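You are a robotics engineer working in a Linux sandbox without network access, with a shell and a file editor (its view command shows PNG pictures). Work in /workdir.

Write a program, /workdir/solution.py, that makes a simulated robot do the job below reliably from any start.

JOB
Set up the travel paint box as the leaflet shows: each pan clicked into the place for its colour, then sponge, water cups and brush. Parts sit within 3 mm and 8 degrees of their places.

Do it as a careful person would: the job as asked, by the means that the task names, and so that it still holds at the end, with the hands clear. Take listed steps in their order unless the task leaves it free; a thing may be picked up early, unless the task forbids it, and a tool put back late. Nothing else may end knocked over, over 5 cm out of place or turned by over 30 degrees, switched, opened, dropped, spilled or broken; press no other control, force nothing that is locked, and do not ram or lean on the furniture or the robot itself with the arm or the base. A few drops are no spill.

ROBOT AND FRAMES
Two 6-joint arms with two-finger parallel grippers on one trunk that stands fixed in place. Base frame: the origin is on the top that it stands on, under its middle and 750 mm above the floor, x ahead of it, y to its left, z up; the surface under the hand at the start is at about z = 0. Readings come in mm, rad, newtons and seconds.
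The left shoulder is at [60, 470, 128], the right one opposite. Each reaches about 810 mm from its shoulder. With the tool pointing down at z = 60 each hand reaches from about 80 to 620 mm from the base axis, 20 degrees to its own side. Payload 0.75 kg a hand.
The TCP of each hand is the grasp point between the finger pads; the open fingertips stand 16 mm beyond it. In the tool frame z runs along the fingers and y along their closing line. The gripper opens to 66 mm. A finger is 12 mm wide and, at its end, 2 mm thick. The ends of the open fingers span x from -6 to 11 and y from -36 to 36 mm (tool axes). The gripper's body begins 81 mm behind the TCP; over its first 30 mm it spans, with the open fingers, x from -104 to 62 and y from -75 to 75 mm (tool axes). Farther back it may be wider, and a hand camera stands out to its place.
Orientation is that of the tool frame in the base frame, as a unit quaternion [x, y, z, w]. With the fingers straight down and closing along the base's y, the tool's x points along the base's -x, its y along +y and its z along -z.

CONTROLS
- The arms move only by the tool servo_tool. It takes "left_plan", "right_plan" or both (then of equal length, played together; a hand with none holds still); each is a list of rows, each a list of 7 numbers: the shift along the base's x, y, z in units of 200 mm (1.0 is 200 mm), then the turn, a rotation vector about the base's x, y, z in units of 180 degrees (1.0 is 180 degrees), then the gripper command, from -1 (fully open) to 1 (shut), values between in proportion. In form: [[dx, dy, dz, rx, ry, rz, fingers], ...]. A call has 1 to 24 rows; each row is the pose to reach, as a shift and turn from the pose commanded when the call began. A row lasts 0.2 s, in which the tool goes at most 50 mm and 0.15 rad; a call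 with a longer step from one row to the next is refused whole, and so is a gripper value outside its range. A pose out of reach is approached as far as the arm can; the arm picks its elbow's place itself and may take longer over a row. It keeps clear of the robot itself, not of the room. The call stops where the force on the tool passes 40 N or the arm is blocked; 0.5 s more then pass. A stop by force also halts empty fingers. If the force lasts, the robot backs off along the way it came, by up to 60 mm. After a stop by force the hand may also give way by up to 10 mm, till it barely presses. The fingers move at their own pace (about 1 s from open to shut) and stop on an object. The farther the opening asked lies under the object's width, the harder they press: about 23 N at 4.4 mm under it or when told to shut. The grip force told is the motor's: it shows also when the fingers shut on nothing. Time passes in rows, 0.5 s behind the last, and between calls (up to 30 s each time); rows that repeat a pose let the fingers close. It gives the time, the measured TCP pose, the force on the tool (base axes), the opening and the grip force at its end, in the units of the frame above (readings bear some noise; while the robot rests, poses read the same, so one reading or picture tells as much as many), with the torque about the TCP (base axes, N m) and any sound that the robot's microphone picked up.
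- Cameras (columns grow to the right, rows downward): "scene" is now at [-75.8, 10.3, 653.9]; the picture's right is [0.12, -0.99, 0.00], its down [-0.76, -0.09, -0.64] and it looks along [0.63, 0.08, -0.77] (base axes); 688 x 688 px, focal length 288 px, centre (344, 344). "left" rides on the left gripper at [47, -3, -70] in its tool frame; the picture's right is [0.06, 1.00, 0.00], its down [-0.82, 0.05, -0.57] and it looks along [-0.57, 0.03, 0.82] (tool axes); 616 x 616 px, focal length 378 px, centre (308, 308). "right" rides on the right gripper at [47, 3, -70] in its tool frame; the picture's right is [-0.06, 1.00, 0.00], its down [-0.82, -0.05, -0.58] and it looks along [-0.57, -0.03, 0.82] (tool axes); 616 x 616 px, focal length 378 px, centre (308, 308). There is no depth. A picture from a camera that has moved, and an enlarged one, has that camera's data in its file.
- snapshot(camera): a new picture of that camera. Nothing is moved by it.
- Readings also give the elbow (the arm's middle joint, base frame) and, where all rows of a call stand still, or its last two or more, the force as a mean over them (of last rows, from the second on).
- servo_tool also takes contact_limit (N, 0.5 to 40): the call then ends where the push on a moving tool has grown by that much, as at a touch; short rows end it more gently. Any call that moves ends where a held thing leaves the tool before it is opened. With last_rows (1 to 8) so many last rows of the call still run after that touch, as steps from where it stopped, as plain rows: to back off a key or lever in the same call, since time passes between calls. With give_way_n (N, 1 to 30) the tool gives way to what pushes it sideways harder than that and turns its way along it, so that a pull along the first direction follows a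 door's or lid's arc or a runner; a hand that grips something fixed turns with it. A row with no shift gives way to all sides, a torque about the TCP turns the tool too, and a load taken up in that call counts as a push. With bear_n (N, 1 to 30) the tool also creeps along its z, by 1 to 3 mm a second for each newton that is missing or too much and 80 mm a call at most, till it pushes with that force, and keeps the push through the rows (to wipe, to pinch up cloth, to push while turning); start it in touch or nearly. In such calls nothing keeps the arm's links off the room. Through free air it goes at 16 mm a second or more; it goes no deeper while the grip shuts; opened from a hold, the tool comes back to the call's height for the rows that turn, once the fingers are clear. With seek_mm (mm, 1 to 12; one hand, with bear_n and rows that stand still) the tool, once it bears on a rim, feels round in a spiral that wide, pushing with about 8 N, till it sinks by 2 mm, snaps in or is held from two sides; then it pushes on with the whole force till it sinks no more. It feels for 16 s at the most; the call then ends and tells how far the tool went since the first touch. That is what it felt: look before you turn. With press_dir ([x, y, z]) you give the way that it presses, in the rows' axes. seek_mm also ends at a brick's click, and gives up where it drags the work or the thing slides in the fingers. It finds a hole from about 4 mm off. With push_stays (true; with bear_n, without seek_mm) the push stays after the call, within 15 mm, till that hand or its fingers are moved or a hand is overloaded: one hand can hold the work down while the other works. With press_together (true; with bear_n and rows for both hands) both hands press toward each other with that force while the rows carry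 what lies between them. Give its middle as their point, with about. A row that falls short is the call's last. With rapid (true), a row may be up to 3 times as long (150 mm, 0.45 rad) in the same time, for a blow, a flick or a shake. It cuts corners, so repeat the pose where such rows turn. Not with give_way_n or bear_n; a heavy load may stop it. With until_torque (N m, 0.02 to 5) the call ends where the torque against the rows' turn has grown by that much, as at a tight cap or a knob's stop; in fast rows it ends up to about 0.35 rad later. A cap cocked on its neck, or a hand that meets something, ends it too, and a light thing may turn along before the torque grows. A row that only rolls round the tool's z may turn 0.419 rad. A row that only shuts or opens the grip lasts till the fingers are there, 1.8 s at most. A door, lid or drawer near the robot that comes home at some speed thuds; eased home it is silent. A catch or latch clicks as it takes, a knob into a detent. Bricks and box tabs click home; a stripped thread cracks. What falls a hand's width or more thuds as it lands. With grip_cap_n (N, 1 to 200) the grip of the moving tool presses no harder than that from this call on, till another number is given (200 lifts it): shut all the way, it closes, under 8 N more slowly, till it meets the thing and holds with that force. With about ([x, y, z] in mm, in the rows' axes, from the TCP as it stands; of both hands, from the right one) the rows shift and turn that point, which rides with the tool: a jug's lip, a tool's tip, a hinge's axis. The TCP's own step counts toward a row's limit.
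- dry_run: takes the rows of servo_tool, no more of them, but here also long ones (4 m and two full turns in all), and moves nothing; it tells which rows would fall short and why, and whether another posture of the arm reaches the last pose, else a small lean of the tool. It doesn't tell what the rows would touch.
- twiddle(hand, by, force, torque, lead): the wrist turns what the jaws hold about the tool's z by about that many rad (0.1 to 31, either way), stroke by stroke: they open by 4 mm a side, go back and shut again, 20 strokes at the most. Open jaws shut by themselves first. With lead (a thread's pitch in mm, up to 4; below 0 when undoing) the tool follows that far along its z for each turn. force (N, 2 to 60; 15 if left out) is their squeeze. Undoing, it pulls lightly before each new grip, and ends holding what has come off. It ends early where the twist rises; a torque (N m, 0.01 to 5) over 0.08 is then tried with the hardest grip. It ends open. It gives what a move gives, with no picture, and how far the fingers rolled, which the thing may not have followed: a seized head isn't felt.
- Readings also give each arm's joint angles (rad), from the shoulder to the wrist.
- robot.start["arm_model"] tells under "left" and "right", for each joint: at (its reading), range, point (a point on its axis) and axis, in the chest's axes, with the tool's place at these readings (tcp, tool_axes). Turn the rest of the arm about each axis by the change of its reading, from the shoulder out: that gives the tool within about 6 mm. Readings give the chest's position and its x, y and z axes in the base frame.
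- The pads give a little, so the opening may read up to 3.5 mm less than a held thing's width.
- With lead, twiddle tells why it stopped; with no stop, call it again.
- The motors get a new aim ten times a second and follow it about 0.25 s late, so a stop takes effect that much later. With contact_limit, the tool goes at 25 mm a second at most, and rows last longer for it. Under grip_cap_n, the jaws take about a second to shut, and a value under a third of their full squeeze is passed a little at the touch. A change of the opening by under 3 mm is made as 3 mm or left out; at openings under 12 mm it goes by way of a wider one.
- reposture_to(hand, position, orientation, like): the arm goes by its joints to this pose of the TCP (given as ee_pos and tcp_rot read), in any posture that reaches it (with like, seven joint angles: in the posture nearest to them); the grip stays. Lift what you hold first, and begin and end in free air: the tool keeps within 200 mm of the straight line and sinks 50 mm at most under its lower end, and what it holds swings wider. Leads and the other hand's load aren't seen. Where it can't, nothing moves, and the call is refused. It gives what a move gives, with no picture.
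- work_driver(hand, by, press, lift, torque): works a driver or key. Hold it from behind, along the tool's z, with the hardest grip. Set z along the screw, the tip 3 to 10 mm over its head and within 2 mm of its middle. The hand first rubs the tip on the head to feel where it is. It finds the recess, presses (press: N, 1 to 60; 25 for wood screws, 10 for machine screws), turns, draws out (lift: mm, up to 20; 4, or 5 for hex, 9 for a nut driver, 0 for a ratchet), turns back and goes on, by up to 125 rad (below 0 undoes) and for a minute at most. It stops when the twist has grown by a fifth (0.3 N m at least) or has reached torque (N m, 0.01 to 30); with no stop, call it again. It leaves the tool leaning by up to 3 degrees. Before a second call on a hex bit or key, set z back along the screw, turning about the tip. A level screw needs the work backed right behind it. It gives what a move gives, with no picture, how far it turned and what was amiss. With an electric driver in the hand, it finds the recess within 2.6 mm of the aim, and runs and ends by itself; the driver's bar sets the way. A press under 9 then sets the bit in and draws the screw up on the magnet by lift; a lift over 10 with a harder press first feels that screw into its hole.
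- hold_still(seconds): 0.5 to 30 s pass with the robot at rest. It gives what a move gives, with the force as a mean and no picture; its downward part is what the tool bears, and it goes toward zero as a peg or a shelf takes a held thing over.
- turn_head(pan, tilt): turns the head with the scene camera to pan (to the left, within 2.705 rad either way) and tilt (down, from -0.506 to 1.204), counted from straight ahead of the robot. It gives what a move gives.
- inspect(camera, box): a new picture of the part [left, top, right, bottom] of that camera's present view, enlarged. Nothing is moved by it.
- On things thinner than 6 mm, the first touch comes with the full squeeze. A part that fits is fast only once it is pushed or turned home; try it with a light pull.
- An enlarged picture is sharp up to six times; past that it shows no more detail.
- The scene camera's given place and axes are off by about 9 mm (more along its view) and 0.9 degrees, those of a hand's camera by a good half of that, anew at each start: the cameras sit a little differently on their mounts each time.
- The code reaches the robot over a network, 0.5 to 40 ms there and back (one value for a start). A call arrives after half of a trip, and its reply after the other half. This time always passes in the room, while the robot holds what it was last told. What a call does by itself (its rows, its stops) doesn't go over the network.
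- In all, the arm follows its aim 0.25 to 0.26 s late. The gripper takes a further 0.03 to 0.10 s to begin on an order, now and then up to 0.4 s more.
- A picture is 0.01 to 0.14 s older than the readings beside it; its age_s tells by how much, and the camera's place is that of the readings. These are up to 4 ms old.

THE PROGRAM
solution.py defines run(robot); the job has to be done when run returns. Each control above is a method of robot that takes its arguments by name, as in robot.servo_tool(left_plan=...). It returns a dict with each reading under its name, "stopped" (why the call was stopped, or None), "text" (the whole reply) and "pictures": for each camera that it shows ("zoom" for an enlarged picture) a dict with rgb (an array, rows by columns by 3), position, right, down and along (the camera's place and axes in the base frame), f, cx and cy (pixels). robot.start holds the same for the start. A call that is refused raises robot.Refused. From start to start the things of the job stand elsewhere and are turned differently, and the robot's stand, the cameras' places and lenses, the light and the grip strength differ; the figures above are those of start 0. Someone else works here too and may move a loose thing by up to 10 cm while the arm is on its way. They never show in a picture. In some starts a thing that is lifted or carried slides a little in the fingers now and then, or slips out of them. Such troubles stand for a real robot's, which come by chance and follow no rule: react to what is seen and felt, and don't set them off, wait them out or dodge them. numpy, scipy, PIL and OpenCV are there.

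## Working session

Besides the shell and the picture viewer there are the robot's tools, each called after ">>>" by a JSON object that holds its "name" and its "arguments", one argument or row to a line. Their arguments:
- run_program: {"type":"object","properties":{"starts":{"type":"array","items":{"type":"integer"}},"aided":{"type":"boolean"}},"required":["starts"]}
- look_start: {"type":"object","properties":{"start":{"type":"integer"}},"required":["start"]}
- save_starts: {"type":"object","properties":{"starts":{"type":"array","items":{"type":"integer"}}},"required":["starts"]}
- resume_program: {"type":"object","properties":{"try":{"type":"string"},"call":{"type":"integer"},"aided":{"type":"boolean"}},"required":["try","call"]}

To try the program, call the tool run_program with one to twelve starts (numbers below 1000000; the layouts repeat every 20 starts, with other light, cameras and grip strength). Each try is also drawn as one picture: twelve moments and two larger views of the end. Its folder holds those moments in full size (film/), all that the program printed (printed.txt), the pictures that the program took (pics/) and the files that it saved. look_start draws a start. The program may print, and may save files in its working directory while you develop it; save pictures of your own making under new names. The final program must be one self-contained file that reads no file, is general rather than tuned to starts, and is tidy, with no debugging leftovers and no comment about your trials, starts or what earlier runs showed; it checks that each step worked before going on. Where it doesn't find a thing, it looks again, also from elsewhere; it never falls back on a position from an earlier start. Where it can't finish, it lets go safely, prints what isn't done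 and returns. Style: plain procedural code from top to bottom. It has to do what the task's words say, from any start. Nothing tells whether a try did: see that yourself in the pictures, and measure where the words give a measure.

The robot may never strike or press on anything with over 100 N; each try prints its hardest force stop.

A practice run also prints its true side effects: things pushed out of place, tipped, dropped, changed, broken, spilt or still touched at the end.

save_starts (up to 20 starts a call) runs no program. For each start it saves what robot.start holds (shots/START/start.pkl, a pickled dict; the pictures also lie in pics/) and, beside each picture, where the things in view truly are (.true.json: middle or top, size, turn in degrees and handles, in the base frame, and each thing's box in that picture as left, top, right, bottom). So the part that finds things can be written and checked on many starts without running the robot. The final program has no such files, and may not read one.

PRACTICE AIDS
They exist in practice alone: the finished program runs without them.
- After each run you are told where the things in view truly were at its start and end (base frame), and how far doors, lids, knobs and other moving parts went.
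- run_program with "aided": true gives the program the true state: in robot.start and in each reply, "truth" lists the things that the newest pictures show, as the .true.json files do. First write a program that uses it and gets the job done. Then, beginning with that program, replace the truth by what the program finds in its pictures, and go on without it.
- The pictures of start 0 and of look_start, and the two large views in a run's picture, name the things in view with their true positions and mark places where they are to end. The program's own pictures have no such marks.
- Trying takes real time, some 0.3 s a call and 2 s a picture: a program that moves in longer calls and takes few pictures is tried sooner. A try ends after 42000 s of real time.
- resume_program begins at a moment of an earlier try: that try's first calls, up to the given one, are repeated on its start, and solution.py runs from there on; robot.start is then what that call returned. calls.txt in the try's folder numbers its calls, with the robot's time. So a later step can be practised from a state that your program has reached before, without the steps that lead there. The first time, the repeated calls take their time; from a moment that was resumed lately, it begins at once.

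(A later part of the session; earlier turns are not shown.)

```bash
cd /workdir && cat src/p3_vision.py src/p4_motion.py
```

```text
# ---------------------------------------------------------------- fitting models to pictures

def camera_pose(picture):
    axes = np.c_[picture["right"], picture["down"], picture["along"]]
    return pose(Rotation.from_matrix(axes).as_matrix(), picture["position"])


def make_view(picture, T, solids=()):
    """A picture with the pose of its camera and the solids that may hide things in it."""
    return {"rgb": np.asarray(picture["rgb"], np.float32), "T": T, "f": picture["f"],
            "c": np.array([picture["cx"], picture["cy"]]) - 0.5, "solids": list(solids)}


def behind(view, solids):
    return dict(view, solids=view["solids"] + solids)


def project(view, X):
    local = (X - view["T"][:3, 3]) @ view["T"][:3, :3]
    return local[..., :2] / np.maximum(local[..., 2:], 1) * view["f"] + view["c"]


def rays(view, u):
    flat = (np.asarray(u, float) - view["c"]) / view["f"]
    return np.concatenate([flat, np.ones_like(flat[..., :1])], -1) @ view["T"][:3, :3].T


def on_level(view, u, z):
    """Where the rays through the pixels u meet the height z."""
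    eye, ray = view["T"][:3, 3], rays(view, u)
    return eye + ray * (z - eye[2]) / np.minimum(ray[..., 2:], -1e-3)


def sample(image, u, blank=0):
    flat = np.clip(u, -9999, 9999).reshape(len(u), -1, 2).astype(np.float32)
    values = cv2.remap(image, flat[..., 0], flat[..., 1], cv2.INTER_LINEAR, borderValue=(blank,) * 3)
    return values.reshape(u.shape[:-1] + image.shape[2:])


def in_sight(view, X, margin=3):
    u = project(view, X)
    seen = ((u > margin) & (u < np.array(view["rgb"].shape[1::-1]) - 1 - margin)).all(1)
    for planes in view["solids"]:
        seen &= ~hides(planes, view["T"][:3, 3], X)
    return seen


def facing(model, eyes):
    """Which edge pieces show from the eyes (given in the model's frame)."""
    to_eye = unit(eyes[..., None, :] - model[:, :3])
    a, b = (to_eye * model[:, 9:12]).sum(-1), (to_eye * model[:, 12:15]).sum(-1)
    return np.where(model[:, 15] == OUTLINE, a * b < 0, np.minimum(a, b) > 0.22)


def match_edges(view, model, T, reach):
    """Seeks each visible edge piece of the model within reach (mm) across itself.

    Gives the pieces' places, the planes through the eye in which the picture shows them,
    how strongly it shows them (0 to 1), and their lengths as seen."""
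    eye = view["T"][:3, 3]
    model = model[facing(model, apply(inverse(T), eye))]
    model = model[in_sight(view, apply(T, model[:, :3]))]
    X = apply(T, model[:, :3])
    if len(X) < 6:
        return X[:0], X[:0], np.zeros(0), np.zeros(0)
    u = project(view, X)
    scale = view["f"] / ((X - eye) @ view["T"][:3, 2])
    along = project(view, X + model[:, 3:6] @ T[:3, :3].T) - u
    across = unit(along[:, ::-1] * (1, -1))
    to_bright = ((project(view, X + model[:, 6:9] @ T[:3, :3].T) - u) * across).sum(1)
    across[to_bright < 0] *= -1
    pixel = 1 / np.median(scale)
    step = max(min(0.5 * pixel, 0.2), reach / 14)
    edge_blur, rib_blur = max(0.8 * pixel, 0.12 * reach) / step, max(0.8, pixel) / step
    is_rib = model[:, 15] == RIB
    n = int(reach / step + 3 * (rib_blur if is_rib.any() else edge_blur)) + 2
    offsets = np.arange(-n, n + 1) * step
    grid = (u[:, None, None] + (across * scale[:, None])[:, None, None] * offsets[:, None, None]
            + along[:, None, None] * np.linspace(-0.4, 0.4, 5)[:, None])
    profile = sample(view["rgb"], grid, np.nan).mean(2)
    level = gaussian_filter1d(profile, 2 * edge_blur, axis=1, truncate=2, mode="nearest")
    level = np.nanmean(np.nan_to_num(level[:, n - 1:n + 2], nan=99), axis=(1, 2))[:, None] + 20
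    slope = gaussian_filter1d(profile, edge_blur, order=1, axis=1, truncate=3) * (2.5 * edge_blur)
    signed = np.abs(model[:, 6:9]).any(1)[:, None]
    response = np.where(signed, (slope.mean(2) + slope.max(2)) / 2, np.sqrt((slope ** 2).mean(2)) * 1.2)
    thin = max(0.25, 0.9 * pixel) / step
    for sort, blur, gain in ((RIB, rib_blur, -4), (GROOVE, thin, 12), (CREASE, 1.5 * thin, -10)):
        chosen = model[:, 15] == sort
        if chosen.any():
            ridge = gain * blur ** 2 * gaussian_filter1d(profile[chosen].mean(2), blur, order=2, axis=1, truncate=3.5)
            response[chosen] = np.maximum(ridge, 1.5 * response[chosen]) if sort == CREASE else ridge
    response = np.nan_to_num(response / level)
    low, mid, high = response[:, :-2], response[:, 1:-1], response[:, 2:]
    offsets = offsets[1:-1]
    strength = np.clip(mid, 0, None) ** 2 / (mid ** 2 + 0.08 ** 2)
    strength *= (mid >= low) & (mid > high) & (np.abs(offsets) <= reach)
    best = np.arange(len(u)), np.argmax(strength * (1 + 0.3 * np.tanh(mid)) / (1 + (offsets / reach) ** 2), 1)
    low, mid, high = low[best], mid[best], high[best]
    shift = offsets[best[1]] + step * np.clip((low - high) / (2 * (low - 2 * mid + high) - 1e-9), -1, 1)
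    found = u + across * (shift * scale)[:, None]
    planes = unit(np.cross(rays(view, found), rays(view, found + along)))
    return X, planes, strength[best], np.linalg.norm(along, axis=1) / scale


def fit_model(view, model, T, reaches, prior=None, spread=(30, 30, 30, 1, 1, 1)):
    """Refines the pose T of a model, held to the prior within spread (mm and rad).

    Gives the pose, the share of the visible edge length that fits, and that length."""
    eye, prior, spread = view["T"][:3, 3], T if prior is None else prior, np.array(spread, float)
    pixel = np.linalg.norm(T[:3, 3] - eye) / view["f"]
    for reach in reaches:
        reach = max(reach, 1.5 * pixel)
        X, planes, strength, length = match_edges(view, model, T, reach)
        if len(X) == 0:
            return T, 0.0, 0.0
        local = apply(inverse(T), X)
        for noise in (reach / 2, reach / 3, reach / 5):
            X = apply(T, local)
            miss = ((X - eye) * planes).sum(1)
            J = np.c_[planes, np.cross(X - T[:3, 3], planes)]
            weight = strength * length / (noise ** 2 + miss ** 2) / 6
            H = (J.T * weight) @ J + np.diag(spread ** -2)
            T = nudged(T, -np.linalg.solve(H, J.T @ (weight * miss) + difference(T, prior) / spread ** 2))
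    miss = ((apply(T, local) - eye) * planes).sum(1)
    fits = strength * np.exp(-0.5 * (miss / max(0.3, 0.6 * pixel)) ** 2)
    return T, (fits * length).sum() / length.sum(), length.sum()


def edge_maps(view, centre, cell, half):
    """Edge strength round centre on a coarse grid: 16 signed and 8 unsigned directions."""
    eye = view["T"][:3, 3]
    far, z = np.linalg.norm(centre - eye), unit(centre - eye)
    x = unit(np.cross(view["T"][:3, 1], z))
    R = np.c_[x, np.cross(z, x), z]
    fine = (np.arange(4 * (2 * half + 1)) - 4 * half - 1.5) * cell / 4
    X = centre + fine[None, :, None] * R[:, 0] + fine[:, None, None] * R[:, 1]
    image = cv2.GaussianBlur(sample(view["rgb"], project(view, X), np.nan), (0, 0), 0.85)
    level = cv2.blur(np.nan_to_num(image.mean(2), nan=99), (5, 5))[..., None] + 20
    gx, gy = (np.nan_to_num(cv2.Sobel(image, cv2.CV_32F, *d) / level) * 0.35 for d in ((1, 0), (0, 1)))
    total = (gx ** 2 + gy ** 2).sum(2) + 1e-6
    maps = np.zeros((24, 2 * half + 1, 2 * half + 1), np.float32)
    for k in range(8):
        g = gx * np.float32(np.cos(k * np.pi / 8)) + gy * np.float32(np.sin(k * np.pi / 8))
        power = (g ** 2).sum(2)
        strength = power / (power + 3 * 0.08 ** 2) * (power / total) ** 3
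        rising = g.sum(2) > 0
        for i, m in ((k, strength * rising), (k + 8, strength * ~rising), (k + 16, strength)):
            wide = 0.6 * cv2.dilate(m, np.ones((8, 8))) + 0.4 * cv2.dilate(m, np.ones((4, 4)))
            maps[i] = wide[2::4, 2::4]
    return maps, R, far


def propose(view, model, turns, centre, radius, cell, count):
    """The poses within radius of centre, as seen, in which the model best meets the edges."""
    own = int(1.2 * np.linalg.norm(model[:, :3], axis=1).max() / cell) + 1
    free = int(np.ceil(radius / cell))
    maps, R, far = edge_maps(view, centre, cell, own + free)
    local = np.einsum("ji,hjk->hik", R, turns).astype(np.float32)
    h, k = np.nonzero(facing(model, -far * local[:, 2]))
    X, D, B = (np.einsum("nij,nj->ni", local[h], model[k, i:i + 3].astype(np.float32)) for i in (0, 3, 6))
    u = X[:, :2] * far / (far + X[:, 2:])
    D, B = (V[:, :2] - V[:, 2:] * u / far for V in (D, B))
    across = D[:, ::-1] * (1, -1)
    across[(across * B).sum(1) < 0] *= -1
    way = np.round(np.arctan2(across[:, 1], across[:, 0]) * 8 / np.pi).astype(int) % 16
    way = np.where(np.abs(B).any(1), way, 16 + way % 8)
    at = np.clip(np.round(u / cell).astype(int) + own, 0, 2 * own)
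    used, column = np.unique(np.ravel_multi_index((way, at[:, 1], at[:, 0]), (24, 2 * own + 1, 2 * own + 1)),
                             return_inverse=True)
    windows = np.lib.stride_tricks.sliding_window_view(maps - 0.4, (2 * free + 1,) * 2, axis=(1, 2))
    windows = windows[np.unravel_index(used, windows.shape[:3])].reshape(len(used), -1)
    lengths = csr_matrix((np.linalg.norm(D, axis=1).astype(np.float32), (h, column)), (len(turns), len(used)))
    scores = lengths @ windows
    shifts = (np.stack(np.unravel_index(scores.argmax(1), (2 * free + 1,) * 2), 1) - free) * cell
    poses = []
    for i in np.argsort(-scores.max(1))[:40 * count]:
        T = pose(turns[i], centre + R[:, 1] * shifts[i, 0] + R[:, 0] * shifts[i, 1])
        if all(np.linalg.norm(T[:3, 3] - P[:3, 3]) > 3 * cell or T[:3, 2] @ P[:3, 2] < 0.93
               or abs(T[:3, 1] @ P[:3, 1]) < 0.96 for P in poses):
            poses.append(T)
        if len(poses) == count:
            break
    return poses


def turn_grid(spins, step=15):
    """Orientations: z axes all over the sphere, each with so many spins in half a turn."""
    turns = []
    for tilt in np.radians(np.arange(0, 181, step)):
        ways = max(1, int(round(360 * np.sin(tilt) / step)))
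        for way in np.arange(ways) * 2 * np.pi / ways:
            lean = turn(way * EZ) @ turn(tilt * EY)
            turns += [lean @ turn(a * EZ) for a in np.arange(spins) * np.pi / spins]
    return np.array(turns)


# ---------------------------------------------------------------- moving the arms
# "Read" angles are those that the motors tell; true poses are corrected by the calibration.
# The aim is the pose last commanded; the joints trail it by their friction and their load.

LOWEST = np.array([-3.0, -1.78, 0.45, -3.0, 0.3, -3.0])
HIGHEST = np.array([3.0, 1.18, 3.0, 3.0, 2.15, 3.0])
COMPLIANCE = np.array([7, 4, 4, 12, 9, 60]) / 1000


def read_pose(cell, hand):
    reply = cell["reply"]
    return pose(Rotation.from_quat(reply[hand + "_tcp_rot"]).as_matrix(), reply[hand + "_ee_pos"])


def read_angles(cell, hand):
    """The joint angles, refined by the tool pose, which reads finer than they do."""
    q = np.delete(np.array(cell["reply"][hand + "_joint angles"], float), 2)
    now, J = forward(hand, q)
    weight = np.array([1, 1, 1, 200, 200, 200])
    J = J * weight[:, None]
    return q + np.linalg.solve(J.T @ J + 25 * np.eye(6), J.T @ (difference(read_pose(cell, hand), now) * weight))


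def weight_torques(hand, q):
    """The torque (N m) that the arm's own weight puts on each joint."""
    T, J = forward(hand, q)
    torques = -0.9 * (J[2] + np.cross(J[3:].T, -110 * T[:3, 2])[:, 2])
    fore = 0.45 * 300 * np.sin(q[1] + q[2])
    torques[1:3] += fore + 1.2 * (59.55 * np.cos(q[1]) + 300 * np.sin(q[1])), fore
    return torques * 0.00981


def true_pose(cell, hand):
    q, errors = read_angles(cell, hand), cell[hand]["errors"]
    return forward(hand, q + errors[:6] + errors[6:12] * weight_torques(hand, q))[0]


def angles_for(cell, hand, T):
    """The read angles at which the tool truly has the pose T; None if it can't."""
    q, errors = backward(hand, T), cell[hand]["errors"]
    q = q - errors[:6] - errors[6:12] * weight_torques(hand, q)
    return q if (q > LOWEST).all() and (q < HIGHEST).all() else None


def lag(arm, hand, q):
    """How far the aim must lead the joints, given the ways (+1 or -1) in which they last moved."""
    load = weight_torques(hand, q)[1]
    usual = np.array([0, -3.5 - 2.45 * load, -8, 0, 0, 0]) + arm["ways"] * (4, 12 + 1.1 * abs(load), 9.5, 4, 5, 5)
    return usual / 1000 + np.where(arm["ways"] > 0, *arm["trim"])


def send(cell, control, **arguments):
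    """Calls a control and counts the clicks that it hears. Gives the reply, or None if it is refused."""
    try:
        reply = getattr(cell["robot"], control)(**arguments)
    except cell["robot"].Refused:
        return None
    heard = str(reply.get("heard"))
    cell["clicks"] += ("snap" in heard) - ("pop" in heard)
    if "left_ee_pos" in reply:
        cell["reply"] = reply
    return reply


def reset_aim(cell, hand):
    """Goes by the joints to where the tool is, after which the aim is known."""
    T = cell[hand]["aim"] = read_pose(cell, hand)
    send(cell, "reposture_to", hand=hand, position=T[:3, 3].tolist(), like=list(cell["reply"][hand + "_joint angles"]),
         orientation=Rotation.from_matrix(T[:3, :3]).as_quat().tolist())


def rows_for(arm, poses):
    return [(difference(T, arm["aim"]) / (200, 200, 200, np.pi, np.pi, np.pi)).tolist() + [arm["grip"]] for T in poses]


def play(cell, hand, aims, hold=0, **options):
    """Runs the aim through these joint angles. Where that is cut short, the hand rises and False is returned."""
    arm = cell[hand]
    poses = []
    for a, b in zip([backward(hand, arm["aim"])] + list(aims), aims):
        step = difference(forward(hand, b)[0], forward(hand, a)[0])
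        n = int(max(np.linalg.norm(step[:3]) / 46, np.linalg.norm(step[3:]) / 0.135)) + 1
        poses += [forward(hand, a + (b - a) * (i + 1) / n)[0] for i in range(n)]
    poses += poses[-1:] * hold
    for first in range(0, len(poses), 24):
        part = poses[first:first + 24]
        reply = send(cell, "servo_tool", **{hand + "_plan": rows_for(arm, part)}, **options)
        if reply is None:
            return False
        arm["aim"] = part[-1]
        if reply["stopped"] or "out of reach" in reply["text"]:
            send(cell, "servo_tool", **{hand + "_plan": rows_for(arm, [shifted(part[-1], z * EZ) for z in (15, 35, 55)])})
            reset_aim(cell, hand)
            return False
    return True


def straight(hand, q0, q1, pace):
    """Joint angles that take the tool in a straight line between two postures."""
    A, B = forward(hand, q0)[0], forward(hand, q1)[0]
    n = int(max(np.linalg.norm(B[:3, 3] - A[:3, 3]) / pace, np.abs(q1 - q0).max() * 300 / pace)) + 1
    path = []
    for t in np.arange(1, n + 1) / n:
        between = (1 - t) * q0 + t * q1
        z = unit((1 - t) * A[:3, 2] + t * B[:3, 2])
        x = unit(np.cross(EY, z))
        q = backward(hand, pose(np.c_[x, np.cross(z, x), z], (1 - t) * A[:3, 3] + t * B[:3, 3]))
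        path.append(between if np.isnan(q).any() else np.r_[q[:5], between[5]])
    return path


def follow(cell, hand, path):
    """Takes the joints along a path of read angles, leading each by its lag, which it learns as it goes."""
    arm = cell[hand]
    turning, aims = read_angles(cell, hand), []
    for q in path:
        moves = np.where((q - turning) * arm["ways"] > 0, True, np.abs(q - turning) > 0.002)
        arm["ways"] = np.where(moves, np.sign(q - turning), arm["ways"])
        turning = np.where(moves, q, turning)
        aims.append(q + lag(arm, hand, q))
    if not play(cell, hand, aims, hold=3):
        return False
    if np.linalg.norm(cell["reply"][hand + "_wrist_force"]) < 4.5:
        miss = np.clip(path[-1] - read_angles(cell, hand), -0.008, 0.008)
        arm["trim"] += 0.15 * miss * [arm["ways"] > 0, arm["ways"] < 0]
    return True


def move_to(cell, hand, poses, pace):
    """Takes the tool in straight lines through these true poses, pace mm a row."""
    stations = [read_angles(cell, hand)] + [angles_for(cell, hand, T) for T in poses]
    if any(q is None for q in stations):
        return False
    return follow(cell, hand, [q for a, b in zip(stations, stations[1:]) for q in straight(hand, a, b, pace)])


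def push_down(cell, hand, q, force):
    """Bends the soft joints from the posture q so that the fingertips bear straight down with this force."""
    arm, (T, J) = cell[hand], forward(hand, q)
    torques = -force / 1000 * (J[2] + np.cross(J[3:].T, T[:3, :3] @ TIP)[:, 2])
    arm["ways"] = np.where(np.abs(torques) > 0.03 * force, np.sign(torques), arm["ways"])
    start, end = backward(hand, arm["aim"]), q + lag(arm, hand, q) + COMPLIANCE * torques
    return play(cell, hand, np.linspace(start, end, 4)[1:], hold=2)


def gap_of(cell, hand):
    return cell["reply"][hand + "_finger_gap"]


def set_gap(cell, hand, gap, **options):
    cell[hand]["grip"] = float(np.clip(1 - gap / 33, -1, 1))
    return play(cell, hand, [backward(hand, cell[hand]["aim"])], **options)
```

```bash
cd /workdir && cat src/p5_calibrate.py src/p6_world.py src/p7_seeing.py
```

```text
# ---------------------------------------------------------------- calibration
# Each arm has 18 errors: joint offsets, joint flex under weight, and its camera's place.

ERROR_SPREAD = np.r_[0.04, 0.04, 0.04, 0.04, 0.04, 0.08, [1e-6, 0.003, 0.003, 0.003, 0.003, 1e-6], 5, 5, 5, [0.012] * 3]


def mount(cell, hand):
    return nudged(cell[hand]["mount"], cell[hand]["errors"][12:])


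def take_picture(cell, camera, box=None):
    if box is None:
        return send(cell, "snapshot", camera=camera)["pictures"][camera]
    return send(cell, "inspect", camera=camera, box=[int(v) for v in box])["pictures"]["zoom"]


def hand_view(cell, hand):
    tool = true_pose(cell, hand)
    fingers = [moved_solid(tool, planes) for planes in finger_solids(gap_of(cell, hand))]
    return dict(make_view(take_picture(cell, hand), tool @ mount(cell, hand), fingers), white=cell[hand]["white"])


def refit_box(view, T, reaches=(4, 3, 2, 1, 1), model=BOX_MODEL):
    return fit_model(view, model, T, reaches, spread=(20, 20, 20, 0.05, 0.05, 0.05))


def find_box(view, guess, radius, wobble, model=BOX_MODEL):
    """The box's pose as this view shows it, or None. As the pockets repeat, it is also tried one pocket further."""
    steps = np.arange(-wobble, wobble + 0.01, 0.05)
    turns = np.array([turn((a, b, c)) @ guess[:3, :3] for a in steps for b in steps for c in steps])
    starts = propose(view, model, turns, guess[:3, 3], radius, 3.5, 6) + [guess]
    T = max((refit_box(view, T, (9, 7, 5, 3, 2, 1), model) for T in starts), key=lambda fit: fit[1])[0]
    fits = [refit_box(view, shifted(T, T[:3, 1] * 23 * k), (7, 5, 3, 2, 1, 1), model) for k in (-1, 0, 1)]
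    T, share, length = max(fits, key=lambda fit: fit[1])
    return T if share > 0.6 and length > 500 else None


def see_fingers(cell, hand, view):
    """The camera's place on the hand as the fingers in its picture tell it, or None."""
    model = finger_model(gap_of(cell, hand))
    view = dict(view, T=cell[hand]["mount"], solids=[])
    fits = [fit_model(view, model, pose(p=start), (8, 6, 4, 2, 1, 0.5, 0.5), pose(), (5, 5, 5, 0.012, 0.012, 0.012))
            for start in ((0, 0, 0), (4, 0, 0), (-4, 0, 0), (0, 4, 0), (0, -4, 0))]
    T, share, _ = max(fits, key=lambda fit: fit[1])
    return inverse(T) @ cell[hand]["mount"] if share > 0.85 else None


def solve_errors(cell):
    """Finds the box's place and the arms' errors that explain all sightings of box and fingers."""
    def box_pose(x):
        return pose(turn(x[2] * EZ), (x[0], x[1], RIB_LEVEL))

    def misses(x):
        errors = dict(zip(SIDE, x[3:].reshape(2, 18) * ERROR_SPREAD))
        out = [x[3:]]
        for hand, q, load, box, fingers in cell["sightings"]:
            e = errors[hand]
            camera = nudged(cell[hand]["mount"], e[12:])
            seen = forward(hand, q + e[:6] + e[6:12] * load)[0] @ camera @ box
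            out.append(difference(seen, box_pose(x)) / (0.5, 0.5, 0.7, 0.004, 0.004, 0.003))
            if fingers is not None:
                out.append(difference(camera @ inverse(fingers) @ pose(p=(4, 0, 12)), pose(p=(4, 0, 12)))
                           / (0.3, 0.3, 0.5, 0.012, 0.012, 0.008))
        return np.concatenate(out + [difference(box_pose(x), cell["box_guess"])[[0, 1, 5]] / (10, 10, 0.02)])

    start = np.r_[cell["box"][:2, 3], turn_vector(cell["box"][:3, :3])[2],
                  np.ravel([cell[hand]["errors"] / ERROR_SPREAD for hand in SIDE])]
    x = least_squares(misses, start, loss="soft_l1", f_scale=2, x_scale="jac", max_nfev=12).x
    cell["box"] = box_pose(x)
    for hand, errors in zip(SIDE, x[3:].reshape(2, 18) * ERROR_SPREAD):
        cell[hand]["errors"] = errors


def viewing_pose(cell, hand, target, far, R):
    """The tool pose with the axes R whose camera has the target, so far away, above the fingers."""
    camera = pose(R) @ mount(cell, hand)
    return pose(R, target - camera[:3, 3] - far * unit(camera[:3, 2] - 0.3 * camera[:3, 1]))


def calibration_poses(cell, hand):
    """Tool poses from which the camera sees the box, in postures that differ as much as they can."""
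    random, tools = np.random.default_rng(0), []
    for _ in range(1500):
        R = turn(np.r_[random.uniform(-0.55, 0.55, 2), 0]) @ turn(random.uniform(-np.pi, np.pi) * EZ) @ DOWN
        T = viewing_pose(cell, hand, cell["box"][:3, 3], random.uniform(170, 290), R)
        q = angles_for(cell, hand, T)
        if q is not None and abs(q[5]) < 2.7 and T[2, 3] > 85 and -(T @ mount(cell, hand))[2, 2] > 0.72:
            tools.append(T)
    tools = np.array(tools)
    tools = tools[room_for(fixed_solids(cell), tools, 66) > 40]
    q = backward(hand, tools)
    chosen = [np.argmin(np.abs(q[:, 3]) + np.abs(q[:, 1] + q[:, 2] + q[:, 4] - np.pi))]
    for _ in range(8):
        chosen.append(np.argmax(np.linalg.norm((q[:, None] - q[chosen]) * (3, 3, 2, 1.5, 1.5, 0.5), axis=2).min(1)))
    return tools[sorted(chosen, key=lambda i: q[i, 5])]


def calibrate(cell, hand):
    """Learns the arm's errors, and its camera's white, from pictures of the empty box."""
    shots, earlier = [], cell["sightings"]
    for T in calibration_poses(cell, hand):
        if travel(cell, hand, T):
            view = hand_view(cell, hand)
            shots.append((read_angles(cell, hand), view, see_fingers(cell, hand, view)))
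    for search in (True, False):
        cell["sightings"], errors = list(earlier), cell[hand]["errors"]
        for q, view, fingers in shots:
            load = weight_torques(hand, q)
            view["T"] = forward(hand, q + errors[:6] + errors[6:12] * load)[0] @ mount(cell, hand)
            box, share, _ = (find_box(view, cell["box"], 45, 0.1), 1, 0) if search else refit_box(view, cell["box"])
            if box is not None and share > 0.6:
                cell["sightings"].append((hand, q, load, inverse(view["T"]) @ box, fingers))
        solve_errors(cell)
    cell[hand]["white"] = white_of(cell, [view for _, view, _ in shots])
    return len(cell["sightings"]) - len(earlier) >= 5


# ---------------------------------------------------------------- the kit and its surroundings

ACROSS = turn(np.pi / 2 * EZ)
BOARD_LEVEL = 13.0
BOARD = ((-102, -311, -18), (400, 311, -5))
LEAFLET = solid([(226 + d + 152 * t, y, -5 + 263 * t) for d in (0, 8) for y in (-213, 213) for t in (0, 1)])

# In the box's frame: board and leaflet; floor and lid; battens; walls; sponge and cup holders; brush rests.
KIT = [solid(corners(*BOARD)), LEAFLET] + [solid(corners((x0, y0, -5), (x1, y1, top))) for x0, x1, y0, y1, top in (
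    (-61, 61, -120, 120, 0), (60, 188, -120, 120, 3),
    (-70, -62, -90, 90, 3), (-40, 40, 120, 129, 3), (-40, 40, -129, -120, 3),
    (-61.7, -59.3, -120, 120, 10), (59.3, 64, -120, 120, 10), (-61, 61, 117.7, 120, 10), (-61, 61, -120, -117.7, 10),
    (-41, 41, 84, 106, 3.3), (-47, 47, -113, -73, 2.6),
    (-8, 8, -5.1, 0.1, 7), (-8, 8, -59.8, -54.6, 7), (165, 183, -222, -213, 5.7), (165, 183, -277, -268, 5.7))]
PRONGS = [solid(corners((x0, y0, -5), (x1, y1, top))) for x0, x1, y0, y1, top in (
    (-8, 8, -5.1, 0.1, 12), (-8, 8, -59.8, -54.6, 12), (165, 183, -222, -213, 13), (165, 183, -277, -268, 13))]

# In the base frame: the mast, the arms' bases and the wall behind the table.
ROBOT = [solid(prism(52, 0, 60)), solid(np.vstack([prism(35, 0, 90), prism(30, 500, 550) - (130, 0, 0)]))] + [
    solid(prism(radius, 0, top) + (60, y, 0)) for y in (470, -470) for radius, top in ((108, 22), (72, 78), (55, 170))]
WALL = solid(corners((690, -900, 0), (900, 900, 900)))

# The leaflet's steps: the back row, then the front row, each listed from right to left.
ROWS = (("purple", "pink", "red", "orange", "yellow", "white"), ("black", "grey", "brown", "green", "teal", "blue"))

# Red, green and blue of each part, as shares of those of the box.
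COLOURS = {"white": (1.22, 1.19, 1.11), "yellow": (1.16, 0.95, 0.13), "orange": (1.11, 0.55, 0.17),
           "red": (0.92, 0.22, 0.19), "pink": (1.16, 0.6, 0.76), "purple": (0.49, 0.3, 0.69),
           "blue": (0.22, 0.38, 0.83), "teal": (0.2, 0.67, 0.67), "green": (0.32, 0.65, 0.23),
           "brown": (0.52, 0.32, 0.22), "grey": (0.61, 0.63, 0.63), "black": (0.23, 0.23, 0.22),
           "sponge": (1.09, 0.92, 0.21), "back cup": (0.59, 0.83, 1.0), "front cup": (0.59, 0.83, 1.0),
           "brush": (0.53, 0.34, 0.29)}

# Of each kind: its edge models, its coloured patches, the corners of its hull, the turns that leave
# it looking the same, the turns to try when seeking it and the grain (mm) of that search.
KINDS = {
    "pan": {"models": [pan_model(False), pan_model(True)],
            "patches": block_patches((19, 30, 12), (EX, -EX, EY, -EY, EZ)),
            "hull": corners((-9.5, -15, -6), (9.5, 15, 6)), "same": spins(2),
            "turns": turn_grid(14), "grain": 1.6},
    "sponge": {"models": [sponge_model()],
               "patches": block_patches((16, 76, 20), (EX, -EX, EY, -EY, EZ, -EZ)),
               "hull": corners((-8, -38, -10), (8, 38, 10)), "same": spins(2) + [R @ DOWN for R in spins(2)],
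               "turns": np.array([R for R in turn_grid(18) if R[2, 2] > -0.1]), "grain": 2.6},
    "cup": {"models": [cup_model()],
            "patches": round_patches([(17, -7, 1, 0), (17, 0, 1, 0), (17, 7, 1, 0), (16.6, 14, 0, 1), (9, -14, 0, -1)]),
            "hull": prism(17.7, -14.3, 14.3), "same": spins(18),
            "turns": turn_grid(1, 10), "grain": 1.6},
    "brush": {"models": [brush_model()],
              "patches": round_patches([(4, z, 1, 0) for z in (-45, -20, 10)]),
              "hull": prism(4.4, -71, 71, 8), "same": spins(24),
              "turns": np.array([R @ turn(a * EY) for R in spins(120) for a in (1.42, 1.57, 1.72)]), "grain": 3.0},
}
for shape in KINDS.values():
    shape["solid"] = solid(shape["hull"])
    outline = shape["models"][0][shape["models"][0][:, 15] == OUTLINE, :3]
    shape["skin"] = np.random.default_rng(0).permutation(outline)[:200]


def list_things():
    """The parts in the order of the leaflet, each with its place in the box's frame.

    Within a row, the pans beside the brush rests come first, while there is room to hold them by their sides."""
    places = [("pan", row[i], pose(ACROSS, (x, -53.2 + 23 * i, 3.0)))
              for row, x in zip(ROWS, (27.2, -27.2)) for i in (0, 2, 4, 1, 3, 5)]
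    places += [("sponge", "sponge", pose(ACROSS, (0, 95, 7))),
               ("cup", "back cup", pose(p=(27.2, -93.35, 11.5))), ("cup", "front cup", pose(p=(-27.2, -93.35, 11.5))),
               ("brush", "brush", pose(turn(-np.pi / 2 * EX), (0, 3, 11.4)))]
    return [{"kind": kind, "name": name, "model": KINDS[kind]["models"][name == "white"], "place": place, "T": None,
             "seated": False, "clicked": kind != "pan", "done": False, "failed": [], "missed_at": []}
            for kind, name, place in places]


def loose_things(cell, but=None):
    return [thing for thing in cell["things"] if not thing["done"] and thing is not but]


def place_of(cell, thing):
    return cell["box"] @ thing["place"]


def hull_of(thing, grow=0.0):
    return moved_solid(thing["T"], KINDS[thing["kind"]]["solid"] - (0, 0, 0, grow))


def supports(cell):
    """What a thing may lie on: the table first, then the board, the box and the leaflet."""
    return [np.array([[0, 0, 1.0, 0]])] + [moved_solid(cell["box"], planes) for planes in KIT]


def fixed_solids(cell):
    return supports(cell) + [moved_solid(cell["box"], planes) for planes in PRONGS] + ROBOT + [WALL]


def other_solids(cell, thing=None, grow=0.0):
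    return [hull_of(other, grow) for other in cell["things"] if other is not thing and other["T"] is not None]


def obstacles(cell, thing=None):
    return fixed_solids(cell) + other_solids(cell, thing) + cell["clutter"]


def solids_near(solids, X, reach):
    """The table, and those of the other solids that come within reach of the points X."""
    middle = X.mean(0)
    reach += np.linalg.norm(X - middle, axis=1).max()
    return solids[:1] + [planes for planes in solids[1:] if clearance(planes, middle) < reach]


def least_clearance(solids, X):
    return np.min([clearance(planes, X).min(-1) for planes in solids], 0)


def on_board(cell, X, margin=0.0):
    local = apply(inverse(cell["box"]), X)[..., :2]
    return ((local > np.array(BOARD[0][:2]) + margin) & (local < np.array(BOARD[1][:2]) - margin)).all(-1)


def ground(cell, X):
    return np.where(on_board(cell, X), BOARD_LEVEL, 0.0)


def aligned(kind, T, like):
    """A round thing's pose, spun about its axis to be like another."""
    if kind not in ("cup", "brush"):
        return T
    x = unit(np.cross(like[:3, 1], T[:3, 2]))
    return pose(np.c_[x, np.cross(T[:3, 2], x), T[:3, 2]], T[:3, 3])


def squared(kind, T):
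    """A round thing's pose, spun about its axis so that its x axis is level."""
    x = np.cross(EZ, T[:3, 2])
    if kind not in ("cup", "brush") or np.linalg.norm(x) < 0.1:
        return T
    return pose(np.c_[unit(x), np.cross(T[:3, 2], unit(x)), T[:3, 2]], T[:3, 3])


# ---------------------------------------------------------------- finding the parts

FREE = (10, 10, 10, 0.4, 0.4, 0.4)
RESTING = (10, 10, 1.0, 0.015, 0.015, 0.4)


def merit(fit):
    return (fit[1] - 0.4) * fit[2]


def fit_kind(view, kind, T, reaches, spread):
    """The best fit from T on; a pan is also tried as the white one and the other way up."""
    models = KINDS[kind]["models"]
    fit = fit_model(view, models[0], T, reaches, spread=spread)
    if kind != "pan":
        return fit
    return max([fit] + [fit_model(view, model, start @ pose(R), reaches[-3:], spread=spread)
                        for model, R, start in ((models[1], None, T), (models[0], DOWN, fit[0]), (models[1], DOWN, T))],
               key=merit)


def levelled(kind, T):
    """T turned by the least angle that lets such a thing lie flat."""
    up = T[2, :3]
    ways = np.array([EZ, unit(up * (1, 1, 0))]) if kind in ("cup", "brush") else np.eye(3)
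    way = ways[np.argmax(np.abs(ways @ up))]
    way = T[:3, :3] @ way * np.sign(way @ up)
    return pose(turn(unit(np.cross(way, EZ)) * np.arccos(min(way[2], 1))) @ T[:3, :3], T[:3, 3])


def come_to_rest(solids, view, kind, T):
    """T moved along the line of sight to where the thing touches what lies under it."""
    way = T[:3, 3] - view["T"][:3, 3]
    doubt = 0.025 * np.linalg.norm(way)
    steps = np.arange(-40, 40, 0.7)
    X = apply(T, KINDS[kind]["skin"]) + steps[:, None, None] * unit(way)
    solids = solids_near(solids, X[len(X) // 2], 42)
    gap, lower = least_clearance(solids, X), least_clearance(solids, X - 2 * EZ)
    misfit = np.minimum(gap, 0) ** 2 + np.maximum(lower + 2, 0) ** 2 + (steps / doubt) ** 2
    return shifted(T, unit(way) * steps[np.argmin(misfit)])


def seek_kind(view, solids, kind, centre, radius, guesses=()):
    """The best pose of such a thing within radius of centre, as seen, and how well it fits.

    Lying flat is likelier than leaning, the more so where there is nothing to lean on."""
    model, turns, grain = KINDS[kind]["models"][0], KINDS[kind]["turns"], KINDS[kind]["grain"]
    reaches = grain * np.array([2, 1.2, 0.7, 0.4])
    flat = turns[np.abs(turns[:, 2]).max(1) > 0.995]
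    leaning = [fit_model(view, model, T, reaches[:3], spread=FREE)
               for T in propose(view, model, turns, centre, radius, grain, 8) + list(guesses)]
    leaning = [fit_kind(view, kind, fit[0], reaches[1:], FREE) for fit in sorted(leaning, key=merit)[-3:]]
    fits = []
    for T in propose(view, model, flat, centre, radius, grain, 4) + [fit[0] for fit in leaning] + list(guesses):
        T = come_to_rest(solids, view, kind, levelled(kind, T))
        fits.append(fit_kind(view, kind, T, reaches, RESTING))
    for T, share, length in leaning:
        X = apply(come_to_rest(solids, view, kind, T), KINDS[kind]["skin"])
        propped = least_clearance(solids, X[X[:, 2] > X[:, 2].min() + 4]) < 3
        fits.append((T, share, length * (0.85 if propped else 0.5)))
    return max(fits, key=merit)


def white_of(cell, views):
    """The colour in which these views show the bare inside of the box's lid."""
    X = apply(cell["box"], [(x, y, -2) for x in range(80, 180, 12) for y in range(-105, -64, 8)])
    return np.median(np.vstack([sample(view["rgb"], project(view, X))[in_sight(view, X)] for view in views]), 0)


def colour_of(view, kind, T):
    """The colour of a thing, less the shade on its steep faces."""
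    patches = KINDS[kind]["patches"]
    X, normals = apply(T, patches[:, :3]), patches[:, 3:] @ T[:3, :3].T
    shown = np.clip((unit(view["T"][:3, 3] - X) * normals).sum(1) - 0.2, 1e-6, 1) * (1.1 + normals[:, 2]) ** 2
    shown *= in_sight(view, X) + 1e-6
    rgb = sample(view["rgb"], project(view, X)) / (0.62 + 0.38 * np.clip(normals[:, 2:], 0, 1))
    order = np.argsort(rgb, 0)
    middle = np.argmax(np.cumsum(shown[order], 0) > shown.sum() / 2, 0)
    return np.take_along_axis(rgb, order, 0)[middle, range(3)] / view["white"]


def colour_misfit(rgb, name):
    """How far colours are from that of the named part; some shade or glare counts little."""
    shade, glare = (a.ravel() for a in np.meshgrid(np.arange(-0.6, 0.31, 0.1), (0, 0.1, 0.2, 0.3)))
    looks = np.log(np.outer(np.exp(shade), COLOURS[name]) + glare[:, None] + 0.06)
    return (np.linalg.norm(np.log(rgb[..., None, :] + 0.06) - looks, axis=-1) + 0.4 * np.abs(shade) + glare).min(-1)


def has_colour(view, thing, T):
    """Whether what lies at T has about the thing's colour, and not rather that of another pan."""
    rgb = colour_of(view, thing["kind"], T)
    rivals = [name for row in ROWS for name in row] if thing["kind"] == "pan" else [thing["name"]]
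    return colour_misfit(rgb, thing["name"]) < min(0.8, 0.2 + min(colour_misfit(rgb, name) for name in rivals))


def busy_spots(view):
    """Where the view has edges in more than one direction: the places, and how much so, busiest first."""
    shrink = min(1.0, 1.15 * view["T"][2, 3] / view["f"])
    small = cv2.resize(view["rgb"], None, fx=shrink, fy=shrink, interpolation=cv2.INTER_AREA)
    small = cv2.GaussianBlur(np.log(small + 20), (0, 0), 0.8)
    gx, gy = cv2.Sobel(small, cv2.CV_32F, 1, 0), cv2.Sobel(small, cv2.CV_32F, 0, 1)
    power = (gx ** 2 + gy ** 2).sum(2)
    xx, xy, yy = (cv2.GaussianBlur((a * b).sum(2) / (power + 0.4), (0, 0), 7)
                  for a, b in ((gx, gx), (gx, gy), (gy, gy)))
    busy = (xx + yy) / 2 - np.hypot((xx - yy) / 2, xy)
    rows, columns = np.nonzero((busy == cv2.dilate(busy, np.ones((15, 15)))) & (busy > 0.07))
    order = np.argsort(-busy[rows, columns])
    return on_level(view, (np.c_[columns, rows][order] + 0.5) / shrink - 0.5, 20.0), busy[rows, columns][order]


def over_box(cell, X):
    local = apply(inverse(cell["box"]), X)
    return (np.abs(local[..., 0] - 62) < 136) & (np.abs(local[..., 1]) < 132)


def open_spots(cell, view):
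    """The busy spots of a view at which a part could lie, and how busy they are."""
    spots, busy = busy_spots(view)
    is_open = (least_clearance(ROBOT, spots[:, None]) > 8) & in_sight(view, spots + 12 * EZ)
    is_open &= (spots[:, 0] > 20) & (spots[:, 0] < 660) & (np.abs(spots[:, 1] - cell["box"][1, 3]) < 470)
    is_open &= ~over_box(cell, spots) | ("bare" in cell)
    return spots[is_open], busy[is_open]


def sight_things(cell, view, wanted, spots):
    """All at these spots that isn't known and looks like one of the wanted things, the best fit first."""
    solids = supports(cell) + [hull_of(thing) for thing in cell["things"] if thing["done"]]
    known = [hull_of(thing, 5) for thing in cell["things"] if thing["T"] is not None]
    sightings, around = [], np.array([(x, y, 0) for x in range(-14, 15, 4) for y in range(-14, 15, 4)])
    for spot in spots:
        if any(hides(planes, view["T"][:3, 3], spot[None] - 15 * EZ)[0] for planes in known):
            continue
        nearby = sample(view["rgb"], project(view, spot + around)) / view["white"]
        for kind in sorted({thing["kind"] for thing in wanted if np.sort(colour_misfit(nearby, thing["name"]))[2] < 0.22}):
            T, share, length = seek_kind(view, solids, kind, spot, np.abs(KINDS[kind]["hull"]).max() + 5)
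            T = come_to_rest(solids, view, kind, T)
            colour = colour_of(view, kind, T)
            misfit = min(colour_misfit(colour, thing["name"]) for thing in wanted if thing["kind"] == kind)
            is_box = over_box(cell, T[:3, 3]) and (
                "bare" not in cell or np.abs(colour - colour_of(cell["bare"], kind, T)).max() < 0.12)
            if share > 0.55 and merit((T, share, length)) > 35 and misfit < 0.7 and not is_box:
                sightings.append({"kind": kind, "T": squared(kind, T), "colour": colour, "merit": merit((T, share, length))})
                if sightings[-1]["merit"] > 60:
                    known.append(hull_of(sightings[-1], 3))
    kept = []
    for sighting in sorted(sightings, key=lambda sighting: -sighting["merit"]):
        core = apply(sighting["T"], 0.5 * KINDS[sighting["kind"]]["skin"])
        if all(clearance(planes, core).min() > 0 for planes in other_solids(cell) + [hull_of(other) for other in kept]):
            kept.append(sighting)
    return kept


def doubt_of(thing, sighting):
    """How unlikely it is that the sighting is this thing; the more so where it has been sought in vain."""
    if sighting["kind"] != thing["kind"]:
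        return 9.0
    in_vain = sum(np.linalg.norm(spot - sighting["T"][:3, 3]) < 25 for spot in thing["missed_at"])
    return colour_misfit(sighting["colour"], thing["name"]) + 6 / (sighting["merit"] - 20) + 0.12 * in_vain ** 2


def identify(cell, view, spots):
    """Gives a pose to each thing that lacks one and that the view shows at one of the spots."""
    wanted = [thing for thing in cell["things"] if thing["T"] is None]
    sightings = sight_things(cell, view, wanted, spots)
    doubts = [[doubt_of(thing, sighting) for sighting in sightings] + [0.6] * len(wanted) for thing in wanted]
    for i, j in zip(*linear_sum_assignment(np.reshape(doubts, (len(wanted), len(sightings) + len(wanted))))):
        if j < len(sightings):
            wanted[i]["T"] = sightings[j]["T"]


def notice_others(cell, view, thing, centre):
    """Renews the poses of other parts that have come to lie near centre since they were last seen."""
    others, spots = loose_things(cell, thing), open_spots(cell, view)[0]
    is_close = np.linalg.norm((spots - centre)[:, :2], axis=1) < np.abs(KINDS[thing["kind"]]["hull"]).max() + 45
    for sighting in sight_things(cell, view, others, spots[is_close & ~over_box(cell, spots)]):
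        doubts = [doubt_of(other, sighting) + 0.4 * (other["T"] is not None and not is_near(other["T"], sighting["T"], 120, 9))
                  for other in others]
        if sighting["merit"] > 60:
            others[np.argmin(doubts)]["T"] = sighting["T"]
```

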